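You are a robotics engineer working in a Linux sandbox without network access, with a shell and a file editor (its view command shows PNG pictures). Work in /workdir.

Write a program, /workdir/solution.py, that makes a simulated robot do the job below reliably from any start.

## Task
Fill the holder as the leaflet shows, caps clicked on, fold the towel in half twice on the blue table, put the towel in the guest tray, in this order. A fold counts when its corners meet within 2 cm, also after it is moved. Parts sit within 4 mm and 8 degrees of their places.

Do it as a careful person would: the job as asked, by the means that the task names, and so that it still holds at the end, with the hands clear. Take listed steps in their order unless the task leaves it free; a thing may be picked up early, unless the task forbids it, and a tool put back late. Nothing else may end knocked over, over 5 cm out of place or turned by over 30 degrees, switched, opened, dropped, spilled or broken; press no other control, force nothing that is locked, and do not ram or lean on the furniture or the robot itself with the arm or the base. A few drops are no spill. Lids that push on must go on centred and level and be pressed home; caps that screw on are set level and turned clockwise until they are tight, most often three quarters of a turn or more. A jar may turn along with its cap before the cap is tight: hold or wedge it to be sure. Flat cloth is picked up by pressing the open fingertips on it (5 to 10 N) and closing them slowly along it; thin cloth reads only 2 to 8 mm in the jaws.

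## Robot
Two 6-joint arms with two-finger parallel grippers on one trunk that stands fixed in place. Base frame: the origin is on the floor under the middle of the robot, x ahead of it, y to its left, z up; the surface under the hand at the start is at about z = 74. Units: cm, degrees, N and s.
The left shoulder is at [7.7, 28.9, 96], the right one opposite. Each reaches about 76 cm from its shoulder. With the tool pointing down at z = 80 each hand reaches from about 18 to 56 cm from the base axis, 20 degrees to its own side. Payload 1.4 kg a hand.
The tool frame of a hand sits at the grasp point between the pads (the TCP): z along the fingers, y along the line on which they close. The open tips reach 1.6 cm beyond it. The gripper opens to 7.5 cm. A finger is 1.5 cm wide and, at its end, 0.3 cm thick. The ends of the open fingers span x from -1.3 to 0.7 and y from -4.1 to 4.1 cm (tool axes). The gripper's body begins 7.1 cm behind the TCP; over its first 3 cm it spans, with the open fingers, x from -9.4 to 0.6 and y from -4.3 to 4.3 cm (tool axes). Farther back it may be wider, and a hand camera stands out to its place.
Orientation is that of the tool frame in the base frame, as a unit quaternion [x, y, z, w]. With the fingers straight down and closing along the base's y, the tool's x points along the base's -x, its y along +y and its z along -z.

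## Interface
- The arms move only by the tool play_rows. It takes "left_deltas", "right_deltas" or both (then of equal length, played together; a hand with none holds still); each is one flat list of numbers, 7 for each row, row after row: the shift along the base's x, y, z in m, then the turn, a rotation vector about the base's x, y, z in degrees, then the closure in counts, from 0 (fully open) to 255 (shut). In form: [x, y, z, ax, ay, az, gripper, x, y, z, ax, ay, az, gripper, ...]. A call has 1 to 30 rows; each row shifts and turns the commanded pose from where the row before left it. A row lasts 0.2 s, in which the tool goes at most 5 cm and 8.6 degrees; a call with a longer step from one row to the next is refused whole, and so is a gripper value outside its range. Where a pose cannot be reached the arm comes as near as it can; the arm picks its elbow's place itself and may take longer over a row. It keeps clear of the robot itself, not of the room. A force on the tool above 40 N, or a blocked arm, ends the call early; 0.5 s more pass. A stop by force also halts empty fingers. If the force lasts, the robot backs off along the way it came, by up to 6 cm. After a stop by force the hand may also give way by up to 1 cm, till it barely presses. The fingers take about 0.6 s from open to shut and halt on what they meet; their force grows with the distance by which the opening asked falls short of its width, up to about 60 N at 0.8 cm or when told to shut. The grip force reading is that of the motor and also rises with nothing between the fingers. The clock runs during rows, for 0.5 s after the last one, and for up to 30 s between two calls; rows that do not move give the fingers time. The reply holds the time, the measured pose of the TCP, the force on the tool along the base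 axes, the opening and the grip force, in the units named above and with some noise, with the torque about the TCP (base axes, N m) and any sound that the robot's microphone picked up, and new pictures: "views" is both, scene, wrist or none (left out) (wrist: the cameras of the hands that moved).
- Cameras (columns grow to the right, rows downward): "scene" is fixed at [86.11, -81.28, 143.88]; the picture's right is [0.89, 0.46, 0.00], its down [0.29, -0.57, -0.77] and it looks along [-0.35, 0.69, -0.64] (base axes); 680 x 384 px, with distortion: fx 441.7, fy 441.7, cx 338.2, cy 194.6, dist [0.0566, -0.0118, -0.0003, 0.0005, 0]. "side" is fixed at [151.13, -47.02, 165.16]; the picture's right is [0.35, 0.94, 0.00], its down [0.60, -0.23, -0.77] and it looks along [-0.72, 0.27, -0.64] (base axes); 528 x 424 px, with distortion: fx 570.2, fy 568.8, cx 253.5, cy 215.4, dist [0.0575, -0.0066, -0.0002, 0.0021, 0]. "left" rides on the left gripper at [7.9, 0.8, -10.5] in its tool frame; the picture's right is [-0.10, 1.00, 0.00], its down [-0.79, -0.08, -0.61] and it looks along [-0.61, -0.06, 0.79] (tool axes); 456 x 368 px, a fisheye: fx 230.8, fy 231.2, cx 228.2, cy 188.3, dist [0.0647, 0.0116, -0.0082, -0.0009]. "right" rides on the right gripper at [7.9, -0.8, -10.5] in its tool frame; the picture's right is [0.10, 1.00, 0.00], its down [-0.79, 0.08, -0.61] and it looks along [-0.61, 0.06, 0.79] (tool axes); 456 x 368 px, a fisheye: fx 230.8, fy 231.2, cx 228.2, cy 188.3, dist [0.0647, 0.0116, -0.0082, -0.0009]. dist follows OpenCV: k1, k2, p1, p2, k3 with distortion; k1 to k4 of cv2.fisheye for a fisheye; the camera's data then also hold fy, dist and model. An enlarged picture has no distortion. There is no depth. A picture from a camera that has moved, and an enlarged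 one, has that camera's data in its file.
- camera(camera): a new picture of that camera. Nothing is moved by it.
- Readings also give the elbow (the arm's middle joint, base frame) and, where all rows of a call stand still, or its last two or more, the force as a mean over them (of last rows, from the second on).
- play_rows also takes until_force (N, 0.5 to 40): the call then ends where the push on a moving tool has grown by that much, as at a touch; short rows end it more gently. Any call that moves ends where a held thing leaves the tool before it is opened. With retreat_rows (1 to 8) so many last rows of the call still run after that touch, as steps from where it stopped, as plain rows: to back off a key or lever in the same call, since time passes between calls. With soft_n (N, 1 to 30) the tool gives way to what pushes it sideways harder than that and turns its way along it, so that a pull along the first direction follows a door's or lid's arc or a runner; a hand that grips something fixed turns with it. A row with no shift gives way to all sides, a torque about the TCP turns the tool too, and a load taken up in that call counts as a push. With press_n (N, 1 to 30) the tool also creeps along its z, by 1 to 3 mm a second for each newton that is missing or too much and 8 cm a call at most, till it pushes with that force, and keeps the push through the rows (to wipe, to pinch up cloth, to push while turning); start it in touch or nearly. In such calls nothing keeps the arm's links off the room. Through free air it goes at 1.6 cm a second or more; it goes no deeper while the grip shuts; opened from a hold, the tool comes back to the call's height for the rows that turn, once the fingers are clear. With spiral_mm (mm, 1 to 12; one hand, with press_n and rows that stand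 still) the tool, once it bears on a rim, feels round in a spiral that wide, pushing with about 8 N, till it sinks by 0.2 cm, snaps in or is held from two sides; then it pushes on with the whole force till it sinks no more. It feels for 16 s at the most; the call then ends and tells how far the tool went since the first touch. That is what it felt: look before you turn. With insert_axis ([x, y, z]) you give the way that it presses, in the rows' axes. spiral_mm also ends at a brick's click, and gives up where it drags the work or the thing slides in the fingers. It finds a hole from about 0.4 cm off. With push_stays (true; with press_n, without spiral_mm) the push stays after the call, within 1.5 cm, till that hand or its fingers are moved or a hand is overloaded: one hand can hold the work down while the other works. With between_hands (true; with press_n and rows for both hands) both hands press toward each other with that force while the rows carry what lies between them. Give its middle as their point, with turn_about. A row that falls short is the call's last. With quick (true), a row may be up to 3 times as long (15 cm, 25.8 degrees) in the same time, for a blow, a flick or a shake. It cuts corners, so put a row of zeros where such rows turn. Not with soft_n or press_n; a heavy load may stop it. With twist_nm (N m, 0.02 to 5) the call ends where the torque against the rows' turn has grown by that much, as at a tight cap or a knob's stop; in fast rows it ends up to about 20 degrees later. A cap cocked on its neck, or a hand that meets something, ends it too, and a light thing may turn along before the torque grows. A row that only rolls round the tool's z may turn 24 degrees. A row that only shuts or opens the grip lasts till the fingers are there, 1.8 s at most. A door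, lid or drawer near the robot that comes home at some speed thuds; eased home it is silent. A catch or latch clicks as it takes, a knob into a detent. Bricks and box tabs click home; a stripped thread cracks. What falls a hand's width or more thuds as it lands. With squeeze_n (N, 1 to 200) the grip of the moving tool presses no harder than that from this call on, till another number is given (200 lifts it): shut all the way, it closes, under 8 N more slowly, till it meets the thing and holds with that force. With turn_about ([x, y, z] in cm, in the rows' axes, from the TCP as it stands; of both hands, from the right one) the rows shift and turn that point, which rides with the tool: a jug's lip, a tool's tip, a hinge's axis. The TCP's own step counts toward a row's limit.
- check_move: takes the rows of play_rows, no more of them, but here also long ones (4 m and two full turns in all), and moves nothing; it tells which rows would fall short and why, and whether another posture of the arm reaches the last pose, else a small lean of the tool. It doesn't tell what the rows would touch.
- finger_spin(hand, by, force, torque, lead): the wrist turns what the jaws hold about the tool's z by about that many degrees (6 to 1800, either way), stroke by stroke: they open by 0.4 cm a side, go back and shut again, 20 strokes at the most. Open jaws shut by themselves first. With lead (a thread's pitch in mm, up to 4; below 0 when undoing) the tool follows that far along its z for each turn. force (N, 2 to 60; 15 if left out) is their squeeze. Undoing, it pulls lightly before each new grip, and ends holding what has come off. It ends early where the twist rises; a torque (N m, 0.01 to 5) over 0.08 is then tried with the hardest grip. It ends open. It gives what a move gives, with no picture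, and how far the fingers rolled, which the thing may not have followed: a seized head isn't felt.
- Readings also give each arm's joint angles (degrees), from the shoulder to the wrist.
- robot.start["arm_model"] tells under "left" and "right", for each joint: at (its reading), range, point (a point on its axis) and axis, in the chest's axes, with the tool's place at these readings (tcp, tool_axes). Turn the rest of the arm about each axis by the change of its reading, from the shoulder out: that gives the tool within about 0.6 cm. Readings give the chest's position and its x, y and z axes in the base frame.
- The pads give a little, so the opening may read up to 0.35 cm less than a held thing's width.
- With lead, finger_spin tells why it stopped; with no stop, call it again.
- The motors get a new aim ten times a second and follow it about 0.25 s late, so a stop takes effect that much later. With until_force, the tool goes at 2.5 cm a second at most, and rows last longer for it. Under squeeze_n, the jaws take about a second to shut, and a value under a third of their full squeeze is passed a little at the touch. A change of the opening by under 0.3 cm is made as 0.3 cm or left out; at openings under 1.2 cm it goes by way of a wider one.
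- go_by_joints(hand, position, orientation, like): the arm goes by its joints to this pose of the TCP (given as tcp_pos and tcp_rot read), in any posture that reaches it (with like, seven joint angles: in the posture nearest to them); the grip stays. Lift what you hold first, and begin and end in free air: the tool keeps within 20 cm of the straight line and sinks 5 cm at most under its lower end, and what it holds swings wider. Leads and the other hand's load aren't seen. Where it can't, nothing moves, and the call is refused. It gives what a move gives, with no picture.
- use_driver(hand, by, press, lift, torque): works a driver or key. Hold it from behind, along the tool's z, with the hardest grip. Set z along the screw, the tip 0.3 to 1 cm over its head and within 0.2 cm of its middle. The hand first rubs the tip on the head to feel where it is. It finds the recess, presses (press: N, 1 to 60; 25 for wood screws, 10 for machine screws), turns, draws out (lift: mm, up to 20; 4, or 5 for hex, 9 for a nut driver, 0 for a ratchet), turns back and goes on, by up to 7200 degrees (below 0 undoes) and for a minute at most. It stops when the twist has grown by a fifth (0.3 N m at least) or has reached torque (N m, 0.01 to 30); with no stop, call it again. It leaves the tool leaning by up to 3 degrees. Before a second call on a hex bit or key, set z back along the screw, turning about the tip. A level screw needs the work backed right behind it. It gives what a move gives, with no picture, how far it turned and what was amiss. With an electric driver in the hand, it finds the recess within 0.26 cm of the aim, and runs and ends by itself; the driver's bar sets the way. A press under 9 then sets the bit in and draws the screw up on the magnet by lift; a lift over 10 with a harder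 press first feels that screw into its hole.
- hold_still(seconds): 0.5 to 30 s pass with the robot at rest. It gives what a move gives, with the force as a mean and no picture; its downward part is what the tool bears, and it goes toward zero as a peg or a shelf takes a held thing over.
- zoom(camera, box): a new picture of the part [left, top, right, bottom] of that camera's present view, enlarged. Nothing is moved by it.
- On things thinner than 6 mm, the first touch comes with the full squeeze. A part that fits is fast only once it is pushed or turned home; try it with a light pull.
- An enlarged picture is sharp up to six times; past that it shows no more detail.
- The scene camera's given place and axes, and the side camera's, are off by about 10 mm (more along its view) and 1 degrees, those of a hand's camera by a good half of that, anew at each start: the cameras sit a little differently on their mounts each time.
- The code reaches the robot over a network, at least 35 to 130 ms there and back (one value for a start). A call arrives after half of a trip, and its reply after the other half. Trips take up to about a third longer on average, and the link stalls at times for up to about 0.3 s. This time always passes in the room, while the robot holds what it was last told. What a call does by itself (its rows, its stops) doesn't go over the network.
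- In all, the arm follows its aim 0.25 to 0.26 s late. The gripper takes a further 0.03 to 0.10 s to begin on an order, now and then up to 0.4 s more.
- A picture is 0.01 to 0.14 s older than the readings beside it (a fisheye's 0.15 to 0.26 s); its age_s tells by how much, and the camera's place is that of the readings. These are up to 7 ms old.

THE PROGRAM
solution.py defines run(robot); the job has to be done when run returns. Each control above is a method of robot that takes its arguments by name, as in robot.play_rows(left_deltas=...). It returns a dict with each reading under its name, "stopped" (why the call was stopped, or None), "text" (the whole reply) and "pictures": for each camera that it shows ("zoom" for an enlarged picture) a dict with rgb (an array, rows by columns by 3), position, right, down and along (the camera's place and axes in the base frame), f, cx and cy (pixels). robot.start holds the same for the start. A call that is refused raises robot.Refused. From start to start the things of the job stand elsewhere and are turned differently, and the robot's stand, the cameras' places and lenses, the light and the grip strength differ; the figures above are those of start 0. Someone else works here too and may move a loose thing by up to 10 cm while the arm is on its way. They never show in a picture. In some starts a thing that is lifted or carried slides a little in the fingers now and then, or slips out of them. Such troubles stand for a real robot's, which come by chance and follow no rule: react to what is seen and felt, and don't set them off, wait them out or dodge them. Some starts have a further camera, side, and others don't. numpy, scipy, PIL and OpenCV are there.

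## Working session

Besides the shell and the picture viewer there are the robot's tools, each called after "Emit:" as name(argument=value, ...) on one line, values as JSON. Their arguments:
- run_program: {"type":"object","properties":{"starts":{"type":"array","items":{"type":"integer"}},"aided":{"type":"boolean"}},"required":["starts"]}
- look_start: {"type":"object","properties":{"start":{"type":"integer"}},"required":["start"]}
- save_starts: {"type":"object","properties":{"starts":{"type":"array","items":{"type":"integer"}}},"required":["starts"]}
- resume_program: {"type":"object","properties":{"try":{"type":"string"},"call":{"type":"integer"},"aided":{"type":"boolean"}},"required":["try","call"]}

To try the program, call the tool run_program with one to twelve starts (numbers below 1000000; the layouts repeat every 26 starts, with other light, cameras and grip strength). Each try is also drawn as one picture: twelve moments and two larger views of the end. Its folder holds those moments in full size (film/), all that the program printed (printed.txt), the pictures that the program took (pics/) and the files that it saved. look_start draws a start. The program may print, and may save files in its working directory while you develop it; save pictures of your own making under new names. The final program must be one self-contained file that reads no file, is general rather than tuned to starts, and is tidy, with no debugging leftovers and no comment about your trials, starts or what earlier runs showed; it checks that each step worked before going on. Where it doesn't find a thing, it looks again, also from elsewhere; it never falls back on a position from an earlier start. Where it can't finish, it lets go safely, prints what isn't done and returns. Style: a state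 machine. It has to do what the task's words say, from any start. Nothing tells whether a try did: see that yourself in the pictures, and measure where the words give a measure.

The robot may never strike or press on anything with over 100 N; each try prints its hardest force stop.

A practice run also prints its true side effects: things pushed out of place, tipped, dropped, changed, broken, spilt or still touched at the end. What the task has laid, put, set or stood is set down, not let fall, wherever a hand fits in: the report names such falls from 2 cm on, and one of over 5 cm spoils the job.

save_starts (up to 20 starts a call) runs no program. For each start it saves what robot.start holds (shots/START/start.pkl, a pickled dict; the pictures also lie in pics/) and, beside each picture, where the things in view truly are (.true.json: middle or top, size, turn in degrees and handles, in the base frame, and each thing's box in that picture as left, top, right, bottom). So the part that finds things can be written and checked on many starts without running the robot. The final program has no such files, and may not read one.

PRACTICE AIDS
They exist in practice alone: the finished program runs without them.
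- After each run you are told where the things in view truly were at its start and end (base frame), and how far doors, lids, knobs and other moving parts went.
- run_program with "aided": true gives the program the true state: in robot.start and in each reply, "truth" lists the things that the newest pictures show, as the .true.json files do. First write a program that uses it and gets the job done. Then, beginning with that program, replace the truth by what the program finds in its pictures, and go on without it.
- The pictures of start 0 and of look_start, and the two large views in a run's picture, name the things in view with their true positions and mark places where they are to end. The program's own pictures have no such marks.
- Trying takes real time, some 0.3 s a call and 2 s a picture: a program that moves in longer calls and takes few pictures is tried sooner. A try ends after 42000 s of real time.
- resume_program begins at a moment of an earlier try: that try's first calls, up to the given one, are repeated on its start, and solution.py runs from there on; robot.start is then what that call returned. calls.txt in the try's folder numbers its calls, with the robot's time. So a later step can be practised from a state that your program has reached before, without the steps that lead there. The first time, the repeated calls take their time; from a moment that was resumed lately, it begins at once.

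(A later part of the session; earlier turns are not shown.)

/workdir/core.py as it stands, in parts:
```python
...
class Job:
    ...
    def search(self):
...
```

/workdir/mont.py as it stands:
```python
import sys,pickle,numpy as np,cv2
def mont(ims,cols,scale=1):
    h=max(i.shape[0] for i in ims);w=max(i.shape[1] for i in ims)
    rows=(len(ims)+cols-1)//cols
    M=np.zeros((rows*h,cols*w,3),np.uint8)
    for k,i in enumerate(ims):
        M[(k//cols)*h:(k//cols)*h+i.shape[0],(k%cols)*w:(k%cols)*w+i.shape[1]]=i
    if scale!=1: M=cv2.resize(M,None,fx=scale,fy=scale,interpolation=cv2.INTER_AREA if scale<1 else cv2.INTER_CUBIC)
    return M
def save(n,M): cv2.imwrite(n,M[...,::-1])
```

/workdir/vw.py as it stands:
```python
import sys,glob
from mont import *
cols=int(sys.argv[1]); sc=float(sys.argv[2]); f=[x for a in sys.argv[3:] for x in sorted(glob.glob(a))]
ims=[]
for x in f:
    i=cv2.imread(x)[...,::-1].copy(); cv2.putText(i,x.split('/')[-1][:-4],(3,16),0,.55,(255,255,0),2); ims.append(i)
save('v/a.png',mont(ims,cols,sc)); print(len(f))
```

```bash
cd /workdir && cat src/e_arm.py; cat dev.py
```

```text
# ---------------------------------------------------------------------------------------------
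# Arms: shapes, routes and moves in true (calibrated) poses
# ---------------------------------------------------------------------------------------------

FULL_OPENING = 7.5
CEILING = TABLE_Z + 8.8
ROW_UNITS = np.array([100, 100, 100, 1, 1, 1])
# Degrees by which each joint's command must turn to take up the play that friction leaves.
PLAY = np.array([0.35, 0.7, 0.7, 0.7, 0.6, 0.6])


def hand_balls(opening, side):
    """Balls (x, y, z, radius in tool axes) that fill the fingers, the gripper's body and the camera."""
    balls = [(8.6, 0.75 * side, -12, 1.6)] + [(x, 0, -12.2, 0.8) for x in (0, 2, 4, 6)]
    balls += [(-4.4, 0, z, 3.0) for z in (-11, -14, -17)]
    balls += [(x, y, -7.9, 1.4) for x in (-8.4, -5.8, -3.2, -0.7) for y in (-2.8, 0, 2.8)]
    for z, back in ((1.3, -0.5), (0.4, -1.4), (-0.7, -2.3), (-2, -3.2), (-3.6, -4.6), (-5.4, -8.6)):
        radius = max(0.3, 0.17 + 0.13 * (1.6 - z))
        for x in np.linspace(0.65 - radius, back + radius, int((0.65 - back) / 1.6) + 2):
            balls += [(x, sign * (opening / 2 + radius), z, radius) for sign in (-1, 1)]
    return np.array(balls, float)


def closure_for(opening):
    return 255 * (1 - opening / FULL_OPENING)


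def eased(count):
    """Shares of a way for so many rows, gentle at both ends."""
    share = np.arange(count + 1) / count
    return share + 0.6 * share * (1 - share) * (2 * share - 1)


class Link:
    """The connection to the robot, with its newest readings."""

    def __init__(self, robot):
        self.robot = robot
        self.readings = dict(robot.start)
        self.snaps = 0

    def call(self, control, **arguments):
        try:
            reply = getattr(self.robot, control)(**arguments)
        except self.robot.Refused as refusal:
            raise Trouble(f'{control} was refused: {refusal}') from refusal
        self.readings.update(reply)
        self.snaps += 'snap' in str(reply.get('heard'))
        return reply

    def play(self, rows, **options):
        """Plays rows for one arm or both; gives the reply of the last call."""
        count = max(len(part) for part in rows.values())
        for start in range(0, count, 30):
            deltas = {f'{arm.hand}_deltas': [float(value) for value in np.ravel(part[start:start + 30])]
                      for arm, part in rows.items()}
            reply = self.call('play_rows', **deltas, **options)
            for arm, part in rows.items():
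                arm.follow(np.array(part[start:start + 30], float), reply['stopped'] or '')
            if reply['stopped']:
                break
        return reply


class Arm:
    def __init__(self, hand, link, scene):
        self.hand, self.link, self.scene = hand, link, scene
        self.calibration = scene.calibration
        self.linkage = self.calibration.linkages[hand]
        self.closure, self.misses = 0.0, 0
        self.drift = np.eye(4)
        self.command, self.lag, self.sense = self.read_pose, np.zeros(6), np.ones(6)
        self.load = self.grasp = self.other = None

    def reading(self, name):
        return self.link.readings[f'{self.hand}_{name}']

    @property
    def angles(self):
        return self.linkage.angles(self.reading('joint angles'))

    @property
    def gap(self):
        return self.reading('finger_gap')

    @property
    def read_pose(self):
        pose = shift(self.reading('tcp_pos'))
        pose[:3, :3] = Rotation.from_quat(self.reading('tcp_rot')).as_matrix()
        return pose

    @property
    def pose(self):
        """Where the tool truly is."""
        error = self.calibration.true_links(self.hand, self.angles)[6] @ inverse(self.linkage.tool(self.angles))
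        return self.drift @ error @ self.read_pose

    def follow(self, rows, stopped):
        """Keeps track of the commanded pose and closure through rows that have been played."""
        way = [self.command]
        for row in rows:
            way += [stepped(way[-1], row[:6] * ROW_UNITS * share) for share in (0.25, 0.5, 0.75, 1)]
        self.command, self.closure = way[-1], rows[-1, 6]
        if "row's line" in stopped:
            self.command = min(way, key=lambda pose: norm(place(pose) - place(self.read_pose)))
        elif stopped:
            self.command = self.read_pose

    def catch_up(self):
        """In free air the tool rests near its command; where it does not, the command was misjudged."""
        step = difference(self.command, self.read_pose)
        astray = norm(step[:3]) > 0.9 or norm(step[3:]) > 3
        if astray:
            self.command = self.read_pose
        return astray

    def heading_to(self, point):
        return azimuth(point - self.linkage.base)

    def reach(self, poses):
        """Joint readings for true poses, and the slack that they leave."""
        return self.calibration.angles_for(self.hand, inverse(self.drift) @ poses)

    def balls(self, angles, opening, loaded=True, as_read=False):
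        """Centres and radii of balls that fill the forearm, the hand and its load."""
        links = self.linkage.links(angles) if as_read else self.drift @ self.calibration.true_links(self.hand, angles)
        parts = [(2, np.array([[x, 0, 5, 3.8] for x in (0, 8, 16, 24)], float)),
                 (3, np.array([[0, 0, 0, 4], [5, 0, -7.4, 3.2]])), (6, hand_balls(opening, self.linkage.side))]
        if loaded and self.load is not None:
            heights = (0.85,) if self.load.kind == CAP else (1.2, 3.5, 5.8)
            parts.append((6, np.c_[carry(self.grasp, np.outer(heights, UP)), np.full(len(heights), 1.7)]))
        centres = np.concatenate([carry(links[..., link, :, :], balls[:, :3]) for link, balls in parts], -2)
        return centres, np.concatenate([balls[:, 3] for _, balls in parts])

    def body_room(self, angles, opening, guard=0.9):
        """Clearance from the robot's body, truly and as the robot's own guard reckons it."""
        centres, radii = self.balls(angles, opening)
        guarded = body_gap(self.balls(angles, opening, as_read=True)[0]) - guard
        return (np.minimum(body_gap(centres), guarded) - radii).min(-1)

    def room(self, angles):
        """Clearance in transit: above all loose things, and away from the leaflet and the robot."""
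        centres, radii = self.balls(angles, self.gap)
        theirs, their_radii = self.other.balls(self.other.angles, self.other.gap)
        theirs, their_radii = theirs[their_radii > 1.3], their_radii[their_radii > 1.3]
        gap = np.minimum(centres[..., 2] - CEILING, self.scene.gap(centres, self.scene.things) - 1)
        gap = np.minimum(gap, (norm(centres[..., None, :] - theirs) - their_radii).min(-1) - 2)
        return np.minimum((gap - radii).min(-1), self.body_room(angles, self.gap))

    def route(self, goal):
        """Joint waypoints from here to the goal angles that keep clear of everything."""
        start, shares = self.angles, np.linspace(0, 1, 13)[:, None]
        needed = min(0.8, *(self.room(np.array([start, goal])) - 0.4))
        if self.room(start + (goal - start) * shares).min() >= needed:
            return [start, goal]
        middle = self.calibration.true_links(self.hand, (start + goal) / 2)[6]
        heading, vias = self.heading_to(place(middle)), []
        for out, up, tilt in grid([0, -8, 8, -16, 16], [0, 4, 8, 14, 20], [0, 15, 35]):
            via, slack = self.reach(stepped(middle, np.r_[level(heading) * out + UP * up, level(heading - 90) * tilt]))
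            if slack > 1:
                vias.append(via)
        for via in sorted(vias, key=lambda via: norm(via - start) + norm(via - goal)):
            if self.room(np.r_[start + (via - start) * shares, via + (goal - via) * shares]).min() >= needed:
                return [start, via, goal]
        raise Trouble(f'the {self.hand} arm has no free route')

    def rows(self, read_poses, opening=None):
        """Rows that lead through these poses (as read); the fingers go to the opening on the way."""
        steps = difference(read_poses[:-1], read_poses[1:]) / ROW_UNITS
        closure = self.closure if opening is None else closure_for(opening)
        return np.c_[steps, np.full(len(steps), closure)]

    @staticmethod
    def row_count(read_poses, speed):
        """How many rows a finely sampled way needs at this speed (cm a row)."""
        steps = difference(read_poses[:-1], read_poses[1:])
        longest = np.maximum(norm(steps[:, :3]) / min(speed, 4.6), norm(steps[:, 3:]) / 8).max()
        return int(np.ceil(1.32 * longest * len(steps) + 1e-6))

    def play(self, rows, **options):
        """Plays rows; a stop that was not asked for is trouble."""
        reply = self.link.play({self: rows}, **options)
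        stopped = reply['stopped'] or ''
        if stopped and ('left the tool' in stopped or 'until_force' not in options):
            raise Trouble(f'the {self.hand} arm stopped: {stopped}')
        return reply

    def travel(self, goal, opening=None):
        """Goes through free air to a pose above the loose things."""
        self.drift = np.eye(4)
        angles, slack = self.reach(goal)
        if slack < -1:
            raise Trouble(f'the {self.hand} arm cannot reach that pose')
        self.lag = np.zeros(6)
        self.catch_up()
        self.pass_through(np.array(self.route(angles)), opening)
        if self.catch_up():
            self.line(goal)

    def pass_through(self, waypoints, opening):
        way = np.r_[0, np.cumsum(norm(np.diff(waypoints, axis=0)) + 1e-6)]
        ahead = difference(self.linkage.tool(waypoints[0]), self.command)

        def poses(shares):
            angles = np.stack([np.interp(shares * way[-1], way, joint) for joint in waypoints.T], -1)
            return np.array([stepped(pose, ahead * (1 - share)) for pose, share in zip(self.linkage.tool(angles), shares)])

        self.play(self.rows(poses(eased(self.row_count(poses(np.linspace(0, 1, 41)), 4.6))), opening))

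    def aim_for(self, goal):
        """The joint angles to command for a true pose, given the lag that friction was seen to leave."""
        angles, slack = self.reach(goal)
        if np.min(slack) < -4:
            raise Trouble(f'the {self.hand} arm cannot reach that pose')
        return angles + self.lag

    def leg(self, start, end, speed):
        return between(start, end, eased(self.row_count(np.array([start, end]), speed)))[1:]

    def line_rows(self, goal, speed=2.5, opening=None):
        poses = self.leg(self.command, self.linkage.tool(self.aim_for(goal)), speed)
        return self.rows(np.concatenate([[self.command], poses]), opening)

    def line(self, goal, speed=2.5, opening=None, **options):
        return self.play(self.line_rows(goal, speed, opening), **options)

    def pass_by(self, goals):
        """Goes through true poses that lie close together, one to a row."""
        return self.play(self.rows(np.concatenate([[self.command], self.linkage.tool(self.aim_for(np.array(goals)))])))

    def approach(self, goal, speed=2.0):
        """Comes down to a pose with each joint turning its usual way at the end, so that its lag repeats."""
        now, angles = self.linkage.solve(self.command)[0], self.aim_for(goal)
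        if not self.lag.any():
            self.sense = np.sign(angles - self.aim_for(raised(goal, 1.0)))
            self.sense[[0, 4, 5]] = 1, -1, 1
        via, end = self.linkage.tool(np.array([angles - self.sense * np.maximum(self.sense * (angles - now), PLAY), angles]))
        self.play(self.rows(np.concatenate([[self.command], self.leg(self.command, via, 2), [via], self.leg(via, end, speed)])))
        if norm(self.miss(goal)) > 1.6:
            raise Trouble(f'something holds the {self.hand} arm back')
        self.lag = angles - self.reach(self.pose)[0]

    def miss(self, goal):
        return place(self.pose) - place(goal)

    def bearing(self, goal, point, force):
        """The command at which the tool, in this true pose, bears down on one of its points with a force."""
        angles = self.aim_for(goal)
        return self.linkage.tool(angles + self.linkage.strain(angles, carry(self.linkage.tool(angles), point), -force * UP))

    def push(self, start, point, forces):
        """From the command `start`, at which it just touches, the tool bears down on a point with these forces."""
        angles = self.linkage.solve(start)[0]
        strain = self.linkage.strain(angles, carry(start @ inverse(self.pose), point), -UP)
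        count = self.row_count(self.linkage.tool(angles + np.outer(np.linspace(*forces, 5), strain)), 1.2)
        poses = self.linkage.tool(angles + np.outer(np.linspace(*forces, count + 1), strain))
        return self.play(self.rows(np.concatenate([[self.command], poses[1:]])))

    def grip(self, opening, rows=1, **options):
        closures = np.linspace(self.closure, closure_for(opening), rows + 1)[1:]
        return self.play(np.c_[np.zeros((rows, 6)), closures], **options)

    def lifted(self, pose, opening, loaded=True):
        """The pose straight above this one at which hand and load are over the loose things."""
        balls = hand_balls(opening, self.linkage.side)
        lowest = (carry(pose, balls[:, :3])[..., 2] - balls[:, 3]).min(-1)
        if loaded and self.load is not None:
            lowest = np.minimum(lowest, place(pose @ self.grasp)[..., 2] - 0.5)
        return raised(pose, np.maximum(CEILING + 1.0 - lowest, 0))

    def rise(self, speed=2.5):
        """Straight up out of the work, as far as needed and as far as the arm can."""
        pose = self.pose
        way = between(pose, self.lifted(pose, self.gap), np.linspace(0, 1, 11))
        way = way[:max(1, np.argmin(np.r_[self.reach(way)[1] > -2, False]))]
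        if norm(place(way[-1]) - place(pose)) > 0.5:
            self.line(way[-1], speed)

    def park(self):
        side = self.linkage.side
        home = tool_pose([20, 50 * side, 100], 55 * side, 15)
        if norm(place(self.pose) - place(home)) > 4:
            self.rise()
            self.travel(home)

    def look(self):
        """Takes a picture with the hand's camera and lets the scene take it in."""
        picture = self.link.call('camera', camera=self.hand)['pictures'][self.hand]
        return self.take_in(picture)

    def take_in(self, picture):
        calibration = self.calibration
        view = self.scene.view(self.hand, picture, self.angles)
        self.drift = np.eye(4)
        if self.gap > FULL_OPENING - 0.05:
            calibration.add_fingertips(view, self.read_pose)
        covers = [] if self.load is None else hulls_of(view, shape_of(self.load.kind), self.pose @ self.grasp)
        view.seen = self.scene.observe(view, covers)
        calibration.aim(view)
        drift = twist(calibration.values[calibration.blocks[self.hand][calibration.DRIFT]])
        self.drift = view.pose @ drift @ inverse(view.pose)
        return view


# ---- development instrumentation only ----
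import pickle as _pk, time as _tm, sys as _sys, os as _os, traceback as _tb, types as _ty, glob as _gl
np.set_printoptions(precision=2,suppress=True,linewidth=200,legacy='1.25')
_LOG=open('log.txt','w'); _T0=_tm.time(); _TR={'all':[],'n0':0}; _CALLS=[]
def L(*a):
    print(*a,file=_LOG); _LOG.flush()
def ncall(): return _TR['n0']+len(_CALLS)
_call=Link.call
def _logged(self,control,**k):
    r=_call(self,control,**k); _CALLS.append((control,k,{a:({c:{x:y for x,y in d.items() if x!='rgb'} for c,d in b.items()} if a=='pictures' else b) for a,b in r.items()}))
    if r.get('truth'): _TR['all']=r['truth']
    n=ncall(); fn=[f.name for f in _tb.extract_stack()[-9:-1] if f.name not in('play','run','_logged','_logged2','<module>','g','<genexpr>','<listcomp>','work','w_')][-3:]
    if control=='play_rows':
        o={a:b for a,b in k.items() if 'deltas' not in a}; hs=[h for h in HANDS if h+'_deltas' in k]
        extra=[l[:90] for l in r['text'].split('\n') if any(w in l for w in('heard','short'))]
        L(n,'t%.0f'%r['time_s'],'>'.join(fn),len(k[hs[0]+'_deltas'])//7,o or '',*['%s %s F%s gap %s/%s'%(h[0],np.array(r[h+'_tcp_pos']),np.array(r[h+'_wrist_force']),r[h+'_finger_gap'],r[h+'_finger_force']) for h in hs],(r['stopped'] or '')[:75],*extra)
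    else: L(n,control,*k.values(),'>'.join(fn))
    for c,p in (r.get('pictures') or {}).items():
        if p.get('rgb') is not None:
            _os.makedirs('my',exist_ok=True); cv2.imwrite('my/%03d_%s.png'%(n,c),p['rgb'][...,::-1])
    return r
Link.call=_logged
def truth(name): return [t for t in _TR['all'] if name in t['name']]
def near(p,d=3.5): return [(t['name'][-12:],t['centre'],t['tilt']) for t in _TR['all'] if 'centre' in t and norm(np.array(t['centre'])-p)<d and 'tilt' in t]
def after(owner,name,note):
    f=getattr(owner,name) if owner else globals()[name]
    def w_(*a,**k):
        r=f(*a,**k); L('     ',name,*note(r,*a)); return r
    if owner: setattr(owner,name,w_)
    else: globals()[name]=w_
after(Arm,'approach',lambda r,arm,goal,*a:(difference(goal,arm.pose),))
after(None,'check_load',lambda q,arm:(place(arm.grasp),'foot',place(arm.pose@arm.grasp),near(place(arm.pose))))
def _snap(job,state):
    _sys.modules[__name__]=m=_ty.ModuleType(__name__); m.__dict__.update(globals())
    rb,job.link.robot=job.link.robot,None; pics=job.link.readings.pop('pictures',None)
    _os.makedirs('snap',exist_ok=True)
    for h,l in job.scene.calibration.lights.items():
        if len(l)>=12: l[:]=[None]*12
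    try: _pk.dump((job,state,ncall()),open('snap/%03d.pkl'%ncall(),'wb'))
    except Exception as e: L('snap failed',repr(e))
    job.link.robot=rb
    if pics is not None: job.link.readings['pictures']=pics
class _Un(_pk.Unpickler):
    def find_class(self,m,n): return globals()[n] if n in globals() and 'numpy' not in m and m!='builtins' else super().find_class(m,n)
def resumed(robot):
    p=[l for l in open('/workdir/resume.txt').read().split() if l.split('/')[0].split('_')[1]==_os.getcwd().split('/')[-1].split('_')[1]][-1]
    p,_,at=p.partition(':'); job,state,n=_Un(open('/workdir/runs/'+p,'rb')).load(); _TR['n0']=int(at or n)
    job.link.robot=robot; job.link.readings.update(robot.start); _TR['all']=robot.start.get('truth') or []
    fresh=Job(robot); job.troubles=0
    for old,new in ((job,fresh),(job.scene,fresh.scene),(job.left,fresh.left),(job.right,fresh.right)):
        for k,v in vars(new).items(): old.__dict__.setdefault(k,v)
    for a in job.arms if at else (): a.command,a.closure,a.lag,a.drift=a.read_pose,255*(1-min(a.gap,7.5)/7.5),np.zeros(6),np.eye(4)
    return job,state
def _note(job,name,r):
    w=getattr(job,'way',None)
    if name.startswith('choose') and r=='pick': L('   way',NAMES[w.thing.kind],w.arm.hand,'slant',w.slant,w.pick,w.put,'cost %.1f'%w.cost,'final',w.final,'at',job.scene.foot(w.thing),'to',w.target)
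    if name in('survey','search'): L('   things',[(t.kind,job.scene.foot(t)[:2].round(1).tolist(),round(t.support,1)) for t in job.scene.things])
def _wrap(name):
    f=getattr(Job,name)
    def g(self):
        if _tm.time()-_T0>_CAP and name in('spread_out','search'): raise RuntimeError('time cap')
        L('==',name,'call',ncall(),'real %.0f'%(_tm.time()-_T0)); _snap(self,name)
        try: r=f(self)
        except Trouble as e: L('   TROUBLE',e); raise
        _note(self,name,r); return r
    setattr(Job,name,g)
for _n in getattr(Job,'STATES',('survey','choose_bottle','choose_cap','pick','put')): _wrap(_n)
def main(robot):
    job,state=resumed(robot) if robot.start.get('time_s',1)>0 else (Job(robot),'survey')
    job.work(state)
def run(robot):
    _pk.dump(dict(robot.start),open('start.pkl','wb'))
    try: main(robot)
    except Exception: L(_tb.format_exc()); print(_tb.format_exc().splitlines()[-1])
    finally: _pk.dump(_CALLS,open('calls.pkl','wb'))
for _k,_v in dict(votes=0,checks=0).items(): setattr(Thing,_k,_v)
# towel logging
def TC(): return np.array(_TR.get('towel',{'own_corners':np.zeros((4,3))})['own_corners'])
_logged0=Link.call
def _logged2(self,control,**k):
    r=_logged0(self,control,**k)
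    if truth('towel'): _TR['towel']=truth('towel')[0]
    return r
Link.call=_logged2
def tell(tag):
    c=TC(); D=lambda i,j:round(norm((c[i]-c[j])[:2]),1); L('  ##',tag,c.tolist(),'open',_TR.get('towel',{}).get('lies_open'),'d03,12',D(0,3),D(1,2),'01,23',D(0,1),D(2,3),'02,13',D(0,2),D(1,3))
def which(p):
    d=norm((TC()-p)[:,:2]); return 'c%d:%.1f'%(d.argmin(),d.min())
def local(corner,d=5): 
    c=carry(inverse(corner.pose),TC())*(1,corner.side,1); return {i:x.round(1).tolist() for i,x in enumerate(c) if norm(x[:2])<d}
def draw_towel(job):
    f=job.towel; c=f.middle; k=.16; ax=np.arange(-28,28,k); P=grid(ax+c[0],ax+c[1],[f.cells[0,0,2]]).reshape(len(ax),len(ax),3)[::-1,::-1]
    W=np.array([(v.label_at(P)<DARK)*norm(P-v.eye)**-12*1e20+1e-9 for v in f.views]); I=np.array([v.sample(v.image,v.project(P)) for v in f.views])
    im=((I*W[...,None]).sum(0)/W.sum(0)[...,None]).astype(np.uint8).copy(); px=lambda p:(int((28-p[1]+c[1])/k),int((28-p[0]+c[0])/k))
    for p in f.cells[f.mask&~ndimage.binary_erosion(f.mask)][::2]: cv2.circle(im,px(p),0,(0,255,0))
    for j,p in enumerate(TC()): cv2.circle(im,px(p),3,(255,0,0),-1); cv2.putText(im,str(j),px(p+[.6,-.6,0]),0,.5,(255,0,0),1)
    for t in job.tips if not job.folds else (): cv2.line(im,px(t.corner.point),px(carry(t.corner.pose,[0,-4*t.corner.side,0])),(0,255,255),2) if t.flat else cv2.line(im,px(t.point),px(t.point+4*t.likeness*level(t.outward)),(255,255,255),2)
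    cv2.putText(im,'%s:%d %s'%(_os.getcwd().split('start')[-1],ncall(),job.unfoldings[-1:]),(3,340),0,.55,(255,255,0),2); cv2.imwrite('t%03d.png'%ncall(),im[...,::-1])
_note0=_note
def _note(job,name,r):
    _note0(job,name,r)
    if name=='view_towel':
        f=job.towel; tell('view area %.0f views %d -> %s'%(f.area,len(f.views),r)); draw_towel(job)
        if job.open_side is not None and (job.folds or job.refolds>_TR.get('rf',0)): _TR['rf']=job.refolds; L('  ## box',np.round(f.box(job.open_side)[1:],1),'tray',round(job.scene.within_tray(f.points).min(),1))
        if not job.folds: L('  ## tips',[(which(t.point),round(t.corner.score,2),round(float(t.fill),2),round(t.striped,1)) for t in job.tips])
after(None,'pinch',lambda r,c,*a:('##',c.arm.hand,'layers',c.grip.layers,'cost %.1f'%c.cost,which(nip_of(c.arm)),'gap',c.arm.gap))
after(None,'stretch',lambda r,arms:('##',round(r,1),'z',TC()[:,2]))
after(None,'look_at_corner',lambda r,arm,g,c,p:('##',arm.hand,'score %.2f'%r.score,'moved',difference(c.pose,r.pose)[[0,1,5]].round(1),local(r)))
after(None,'nip_hem',lambda r,arm,g,h,*a:('##','ok' if r else 'MISS%d'%arm.misses,'op',g.opening,arm.hand,'gap',arm.gap,'nip',(carry(inverse(h.pose),nip_of(arm))*(1,h.side,1)).round(1),'tilt',round(np.degrees(np.arcsin(arm.pose[:3,2]@h.pose[:3,0]))),'side',h.side,local(h,8)))
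0 and after(None,'grip_edge',lambda r,arm,g,*a:('##',arm.hand,'gap',arm.gap,'nip',(carry(inverse(r.pose),nip_of(arm))*(1,r.side,1)).round(1),'tilt',round(np.degrees(np.arcsin(arm.pose[:3,2]@r.pose[:3,0]))),local(r,8)))
after(None,'release',lambda r,arms,*a:(tell('released') or '',))
_fitted=Corner.fitted
def _fit2(self,views,layers=1,reach=2.5,swing=12):
    r=_fitted(self,views,layers,reach,swing)
    if 'fold_lengthwise' in [f.name for f in _tb.extract_stack()[-3:]]: L('      lower ## score %.2f'%r.score,'moved',difference(self.pose,r.pose)[[0,1,5]].round(1),local(r))
    return r
Corner.fitted=_fit2
_sweep=sweep
def stage(): return next((f.name for f in _tb.extract_stack()[::-1] if f.name in('fold_lengthwise','fold_across','stow')),None)
def film(arm,c,half):
    for cam in [x for x in ('side','scene') if x in arm.scene.blues and _os.path.exists('/workdir/FILM')]:
        v=_TR[cam]=_TR.get(cam) or View(arm.link.call('camera',camera=cam)['pictures'][cam])
        px=v.project(c); s=half*v.scale(c); box=np.clip(np.r_[px-s,px+s],0,np.r_[v.size,v.size])
        if min(box[2:]-box[:2])>20: cv2.imwrite('o%04d_%s_%s.png'%(ncall(),stage()[-4:],cam[:2]),arm.link.call('zoom',camera=cam,box=[int(b) for b in box])['pictures']['zoom']['rgb'][...,::-1])
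def sweep(paths,speed=3.0,held=True):
    arm=next(iter(paths)); st=stage()
    if st and nip_of(arm)[2]<TABLE_Z+3 and held: film(arm,nip_of(arm),11)
    _sweep(paths,speed,held)
    if st:
        c=np.mean([nip_of(a) for a in paths],0); h=c[2]-TABLE_Z; film(arm,c-h/2*UP,26 if len(paths)>1 else 11+h/3)
def _slim(v): return {k:(x.astype(np.uint8) if k=='image' else x) for k,x in vars(v).items()}
View.__getstate__=_slim
# fold diagnostics
_release=release
def release(arms,opening=3.0,ways_out=None):
    fr=_sys._getframe(1); name,V=fr.f_code.co_name,fr.f_locals
    refs={'fold_lengthwise':lambda:V['seen'],'fold_across':lambda:[V['end']]}.get(name,lambda:[])()
    for arm,c in zip(arms,refs): L('      laid ##',arm.hand,'nip',(carry(inverse(c.pose),nip_of(arm))*(1,c.side,1)).round(1),'lean',round(np.degrees(np.arcsin(-c.side*arm.pose[:3,2]@c.pose[:3,1]))),local(c))
    _release(arms,opening,ways_out)
    for arm,c in zip(arms,refs):
        v=arm.look(); L('      after ##',local(c)); _sys.modules[__name__].__dict__.update(globals()); _pk.dump((name,c,v,TC()),open('snap/look%03d.pkl'%ncall(),'wb'))
_START=int(_os.getcwd().split('start')[-1]) if 'start' in _os.getcwd() else 0
_CAP=2700
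```

```bash
cd /workdir && python vw.py 3 1.0 'runs/061_start107/o05*_stow_si.png' 'runs/061_start107/t499.png' 'runs/061_start107/t533.png'
```

```text
6
```

View /workdir/v/a.png

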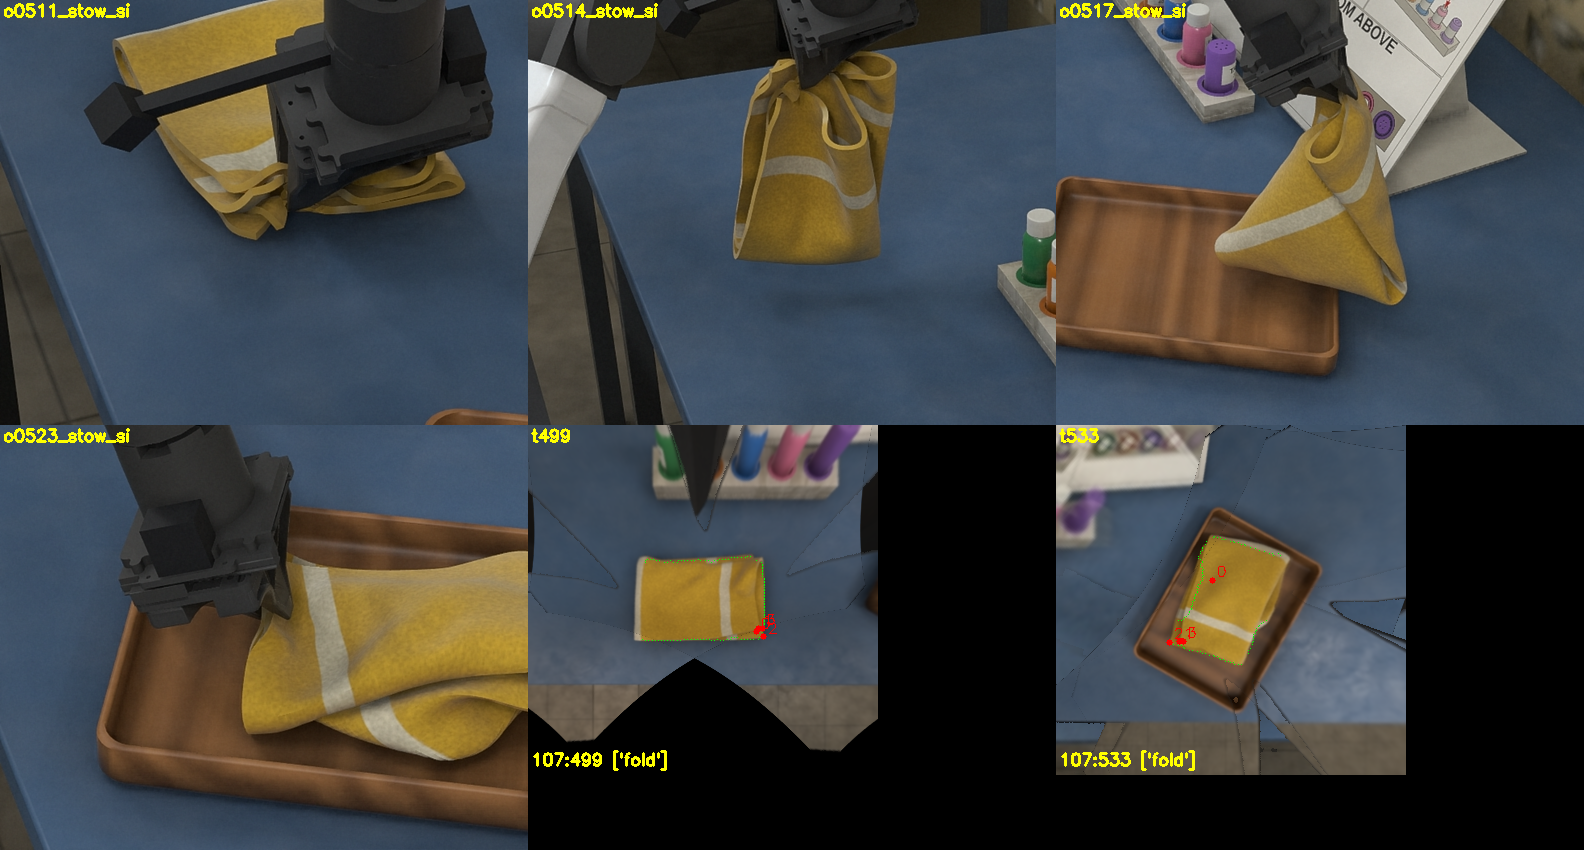

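```bash
cd /workdir && ./lw 061_start107 494 540 230
```

```text
494 camera left fold_across>release>look
      after ## {0: [0.2, -1.2, 0.3], 1: [0.6, -0.7, 2.1], 2: [-0.8, -0.1, 1.1], 3: [0.7, -0.2, 0.6]}
== view_towel call 494 real 419
495 t893 look_at>travel 6  l [42.78  3.05 90.5 ] F[ 2.2 -2.3  0.3] gap 7.49/0.0 
496 camera left look_at>look
497 t898 park>travel 22  l [ 20.26  50.36 100.26] F[0.2 0.8 0.6] gap 7.49/0.1 
498 t904 look_at>travel 22  r [42.93 -2.95 91.2 ] F[ 0.5 -0.6 -1.1] gap 7.5/0.0 
499 camera right look_at>look
  ## view area 255 views 2 -> stow [[36.9, -8.8, 74.3], [37.4, -9.2, 76.1], [36.1, -10.0, 75.1], [37.5, -9.7, 74.6]] open 0.27 d03,12 1.1 1.5 01,23 0.6 1.4 02,13 1.4 0.5
  ## box [13.5 19.8] tray -35.4
== stow call 499 real 430
500 t907 look_at>travel 13  r [ 48.28 -43.17  90.64] F[ 2.1 -1.1  0. ] gap 7.5/0.1 
501 camera right look_at>look
502 camera side stow>look_at_tray>fixed_views
503 camera scene stow>look_at_tray>fixed_views
504 t912 look_at_corner>travel 15  r [39.26 -9.76 85.81] F[-0.2 -0.8  0.1] gap 6.99/0.1 
505 camera right grip_edge>look_at_corner>look
      look_at_corner ## right score 1.02 moved [-0.3 -0.2 -1. ] {0: [1.6, -1.6, 0.3], 1: [2.1, -1.2, 2.1], 2: [0.8, -0.4, 1.1], 3: [2.2, -0.7, 0.6]}
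506 t914 grip_edge>nip_hem>line 3  r [40.39 -8.55 81.42] F[-0.6 -0.3  0.9] gap 6.99/0.2 
507 t915 grip_edge>nip_hem>approach 4  r [40.34 -8.55 79.02] F[0.5 0.  1.1] gap 6.99/0.0 
508 t916 grip_edge>nip_hem>line 4  r [40.5  -8.61 77.14] F[-1.2 -0.3 -0.2] gap 6.99/0.0 
509 t918 take_stack>grip_edge>nip_hem 3 {'squeeze_n': 200} r [40.41 -8.96 76.79] F[0.4 2.2 4.5] gap 6.97/0.1 
510 t920 take_stack>grip_edge>nip_hem 10  r [40.8  -6.6  76.25] F[-0.6 -2.3  9.9] gap 1.22/37.0 
511 t921 take_stack>grip_edge>nip_hem 2  r [40.8  -6.6  76.24] F[-0.3 -3.  10.2] gap 1.22/37.0 
      nip_hem ## ok op 7.0 right gap 1.22 nip [ 5.4 -4.3  0.3] tilt 5 side -1 {0: [3.0, -1.9, 0.3], 1: [3.7, -2.5, 3.6], 2: [2.7, -1.3, 3.6], 3: [4.3, -2.1, 0.4]}
512 zoom side [161, 183, 251, 273] take_stack>sweep>film
513 zoom scene [325, 158, 401, 234] take_stack>sweep>film
514 t925 take_stack>sweep>sweep 14  r [42.27  8.1  98.71] F[-0.6 -1.6 -0.5] gap 0.8/40.1 
515 zoom side [121, 88, 265, 233] take_stack>sweep>film
516 zoom scene [246, 129, 392, 275] take_stack>sweep>film
517 t932 lay_stack>sweep>sweep 27  r [ 57.86 -48.96  98.19] F[-2.1  1.7 -1.4] gap 0.68/33.4 
518 zoom side [264, 189, 459, 384] lay_stack>sweep>film
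519 zoom scene [372, 14, 478, 120] lay_stack>sweep>film
520 camera right stow>lay_stack>look
521 camera side stow>lay_stack>fixed_views
522 camera scene stow>lay_stack>fixed_views
523 t937 lay_stack>sweep>sweep 20  r [ 43.84 -38.16  77.63] F[-1.3 -0.4  2.2] gap 0.68/32.8 
524 zoom side [212, 251, 325, 364] lay_stack>sweep>film
525 zoom scene [394, 97, 463, 166] lay_stack>sweep>film
526 t940 lay_stack>release>release 6  r [ 43.04 -37.68  77.11] F[-0.9 -0.3  0.2] gap 4.01/0.2 
527 t942 release>rise>line 9  r [ 43.12 -37.82  86.11] F[ 1.1 -0.2 -0.7] gap 3.99/0.1 
  ## released [[52.8, -39.9, 75.5], [42.9, -34.6, 77.2], [42.8, -33.1, 76.4], [43.0, -35.2, 74.8]] open 0.25 d03,12 10.9 1.5 01,23 11.2 2.1 02,13 12.1 0.6
      release 
== view_towel call 527 real 581
528 camera side look_at_towel>survey_towel>fixed_views
529 camera scene look_at_towel>survey_towel>fixed_views
530 t944 look_at>travel 4  r [ 47.95 -40.14  91.75] F[-2.3  1.7 -0.6] gap 7.49/0.1 
531 camera right look_at>look
532 t945 look_at>travel 2  r [ 47.9  -46.34  91.68] F[-0.1 -0.6  0.3] gap 7.49/0.1 
533 camera right look_at>look
  ## view area 238 views 4 -> finish [[52.8, -39.9, 75.5], [42.9, -34.6, 77.2], [42.8, -33.1, 76.4], [43.0, -35.2, 74.8]] open 0.25 d03,12 10.9 1.5 01,23 11.2 2.1 02,13 12.1 0.6
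  ## box [14.3 19.1] tray 0.6
== finish call 533 real 586
534 t949 park>travel 14  r [ 20.4  -50.86 100.78] F[-0.5  1.1  0. ] gap 7.49/0.2 
```

```bash
cd /workdir; cat st.py; ls runs | sed 's/_start.*//' | uniq -c | tail -32 | tr '\n' ' '
```

```text
"""corner statistics of folds: st.py RUN..."""
from rp import *
import re
def main(run):
    lines=open(f'runs/{run}/log.txt').read().split('\n'); st=None; order=None; prev=None
    for l in lines:
        if l.startswith('=='): st=l.split()[1]; n=int(l.split()[3])
        if '## view area' in l or '## released' in l: c=np.array(eval(re.search(r'\[\[.*?\]\]',l).group()))
        if l.startswith('== fold_across'):
            job=snap(run,n); flap,end=job.ends
            if prev is None and 'c' not in dir(): c=np.array([t for t in start(run)['truth'] if 'towel' in t['name']][0]['own_corners'])
            d=norm((c-end.point)[:,:2]); i=np.argsort(d); e=sorted(i[:2],key=lambda k:c[k,2]); f=sorted(i[2:],key=lambda k:-c[k,2]); order=e+f
            h=azimuth(c[f].mean(0)-c[e].mean(0))+90*end.side; F=flat_pose(*c[e[0],:2],h); side=end.side
            loc=lambda c,F:(carry(inverse(F),c[order])*(1,side,1))
            q=loc(c,F); print('\n'+run[-7:],n,'1:',q[1,:2].round(1),(q[2]-q[3])[:2].round(1),'len %.1f'%-q[3,1],end=' ')
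        if '## released' in l and order and st=='fold_across': print('2:',*loc(c,F).round(1),end=' ')
        if l.startswith('== view_towel') and prev=='stow' and order:
            job=snap(run,n); G=flat_pose(*c[order[0],:2],job.open_side); q=loc(c,G); 
            if (place(job.scene.tray)-c[order[0]])@G[:3,0]<0: q[:,:2]*=-1
            print('3:',*q[1:].round(1),end=' ')
        if l.startswith('=='): prev=st
for a in sys.argv[1:]:
    for r in sorted(glob.glob(f'runs/{a}*')): main(r[5:])
print()
      1 031       1 032       1 033       1 034       1 035       1 036       1 037       1 038       1 039       1 040       1 041       1 042       1 043       1 044       1 045       1 046       1 047       1 048       1 049       1 050       1 051       1 052       1 053       1 054       1 055      12 056      12 057      12 058       1 059      12 060       1 061       2 mock 
```

```bash
cd /workdir && cat > q10.py <<'E'
import glob,re,sys
for a in sys.argv[1:]:
  for r in sorted(glob.glob(f'runs/{a}*')):
    L=open(r+'/log.txt').read().split('\n'); on=False
    for l in L:
        if l.startswith('=='):
            if on: print()
            on=l.startswith('== stow')
            if on: print(r[5:],l.split()[3],end=' ')
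        if on:
            m=re.search(r'(\w+)>\w+ \d+ .*gap ([\d.]+)/([\d.]+)',l)
            if m and float(m[3])>2: print(m[1][:4],m[2]+'/'+m[3].split('.')[0],end=' ')
            if '## released' in l: print(l[l.index('d03'):],end='')
            if 'TROUBLE' in l: print(l[:50],end='')
E
python q10.py 055 056 057 058 059 060 061
```

```text
055_start29 411 grip 1.05/28 grip 0.9/60 swee 0.87/60 swee 0.87/59 swee 0.84/59 d03,12 0.8 0.7 01,23 0.7 1.8 02,13 1.2 1.5
055_start29 589 grip 1.11/32 grip 0.96/60 swee 0.93/60 swee 0.9/60 swee 0.9/59 d03,12 1.5 0.7 01,23 1.0 0.6 02,13 0.8 1.1
056_start52 443 grip 1.12/34 grip 0.92/59 swee 0.92/60 swee 0.82/59 swee 0.82/60 d03,12 1.9 0.6 01,23 2.5 1.8 02,13 2.5 2.3
056_start53 504 grip 1.13/26 grip 0.97/59 swee 0.95/59 swee 0.92/59 swee 0.89/58 d03,12 1.7 2.5 01,23 0.9 1.8 02,13 1.8 2.5
056_start54 589 grip 1.2/31 grip 1.2/31 swee 1.04/48 swee 1.0/47 swee 0.96/43 d03,12 1.4 0.3 01,23 0.8 0.9 02,13 1.0 1.1
056_start59 521 grip 1.14/34 grip 0.81/59 swee 0.79/58 swee 0.75/58 swee 0.75/59 d03,12 1.8 1.6 01,23 1.6 0.3 02,13 2.0 1.6
056_start60 426 grip 1.09/31 grip 0.89/58 swee 0.86/57 swee 0.82/58 swee 0.79/57 d03,12 2.1 1.8 01,23 0.4 2.5 02,13 1.4 2.3
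056_start64 390 grip 1.27/34 grip 1.27/33 swee 1.24/32 swee 1.19/31 swee 0.81/49 d03,12 1.0 1.0 01,23 1.5 1.4 02,13 2.0 1.5
056_start66 398 grip 1.11/35 grip 1.11/35 swee 0.96/58 swee 0.93/58 swee 0.85/59 d03,12 1.2 1.6 01,23 0.5 1.6 02,13 1.1 1.1
056_start70 675 grip 1.36/39 grip 1.36/39 swee 1.32/37 swee 1.28/34 swee 0.99/54 d03,12 1.6 0.5 01,23 1.2 2.2 02,13 1.7 1.7
056_start76 2005 grip 1.16/31 grip 1.05/53 swee 1.05/52 swee 0.95/46 swee 0.92/46 lay_ 0.97/31 d03,12 0.4 1.4 01,23 2.3 1.6 02,13 1.9 2.2
057_start100 846 grip 1.03/16 grip 0.85/40 swee 0.83/39 swee 0.82/38 swee 0.7/32 d03,12 1.6 2.3 01,23 2.2 1.2 02,13 0.7 1.6
057_start84 471 grip 0.94/27 grip 0.82/55 swee 0.8/54 swee 0.77/53 swee 0.77/52 swee 0.75/52 d03,12 2.4 0.8 01,23 1.5 1.1 02,13 1.5 1.8
057_start88 360 grip 1.07/23 grip 0.88/50 swee 0.86/50 swee 0.78/50 swee 0.78/49 d03,12 1.6 0.4 01,23 0.8 1.7 02,13 0.6 2.0
057_start91 377 grip 1.22/31 grip 1.22/33 swee 1.2/31 swee 0.99/47 swee 0.98/47 d03,12 1.4 2.3 01,23 3.1 0.3 02,13 1.5 2.6
057_start94 384 grip 1.23/32 grip 0.98/59 swee 0.94/59 swee 0.84/55 swee 0.8/52 d03,12 2.1 1.9 01,23 1.1 0.8 02,13 1.4 2.7
057_start98 404 grip 1.01/18 grip 0.84/42 swee 0.82/41 swee 0.79/41 swee 0.79/40 d03,12 1.3 0.9 01,23 1.2 1.8 02,13 1.0 2.4
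057_start99 548 grip 1.14/23 grip 0.97/49 swee 0.97/50 swee 0.91/49 swee 0.87/50 d03,12 0.8 4.6 01,23 1.2 4.9 02,13 4.3 1.8
058_start105 531 grip 1.16/33 grip 1.01/58 swee 1.01/57 swee 0.9/51 swee 0.9/52 d03,12 18.5 1.5 01,23 2.5 19.1 02,13 1.1 20.5
058_start107 779 grip 1.12/27 grip 0.91/59 swee 0.87/60 swee 0.76/60 swee 0.76/60 d03,12 1.5 1.4 01,23 2.3 1.7 02,13 2.9 1.9
058_start109 573 grip 0.98/24 grip 0.86/48 swee 0.86/47 swee 0.82/45 swee 0.79/44 d03,12 3.9 1.7 01,23 2.3 1.0 02,13 3.5 2.5
058_start127 502 grip 1.29/40 grip 1.29/41 swee 1.21/35 swee 1.16/35 swee 1.16/33 d03,12 10.4 1.2 01,23 3.4 11.3 02,13 3.0 12.5
060_start128 479 grip 1.06/22 grip 0.9/44 swee 0.85/42 swee 0.85/40 swee 0.83/40 d03,12 1.0 3.0 01,23 3.3 0.4 02,13 0.7 3.1
060_start131 380 grip 1.22/38 grip 1.22/38 swee 1.19/36 swee 0.96/54 swee 0.94/54 d03,12 2.8 1.4 01,23 2.1 0.3 02,13 2.5 1.6
060_start134 461 grip 1.34/32 grip 1.25/47 swee 1.21/45 swee 1.06/37 swee 1.06/37 swee 0.97/33 d03,12 5.0 3.2 01,23 0.9 2.2 02,13 3.9 4.5
060_start138 634 grip 1.15/31 grip 1.05/55 swee 1.02/55 swee 0.99/53 swee 0.99/53 d03,12 2.5 10.4 01,23 7.8 1.5 02,13 3.9 9.1
060_start139 430 grip 1.26/41 grip 1.26/41 swee 1.23/39 swee 0.99/57 swee 0.97/57 d03,12 1.9 1.6 01,23 2.3 1.4 02,13 3.3 1.1
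060_start142 531 grip 1.22/33 grip 1.22/33 swee 1.19/31 swee 0.72/50 swee 0.68/49 d03,12 1.2 1.4 01,23 1.6 1.0 02,13 1.8 1.8
060_start144 487 grip 0.85/34 grip 0.85/33 swee 0.82/33 swee 0.8/31 swee 0.78/30 d03,12 1.3 0.9 01,23 3.2 3.2 02,13 4.0 2.7
061_start107 499 grip 1.22/37 grip 1.22/37 swee 0.8/40 swee 0.68/33 swee 0.68/32 d03,12 10.9 1.5 01,23 11.2 2.1 02,13 12.1 0.6
```

```bash
cd /workdir && python st.py 056 057 058 060 061 2>&1 | awk '!s[$0]++' | grep '3:' | cut -c1-250 | tr -s ' '
```

```text
(no output)
```

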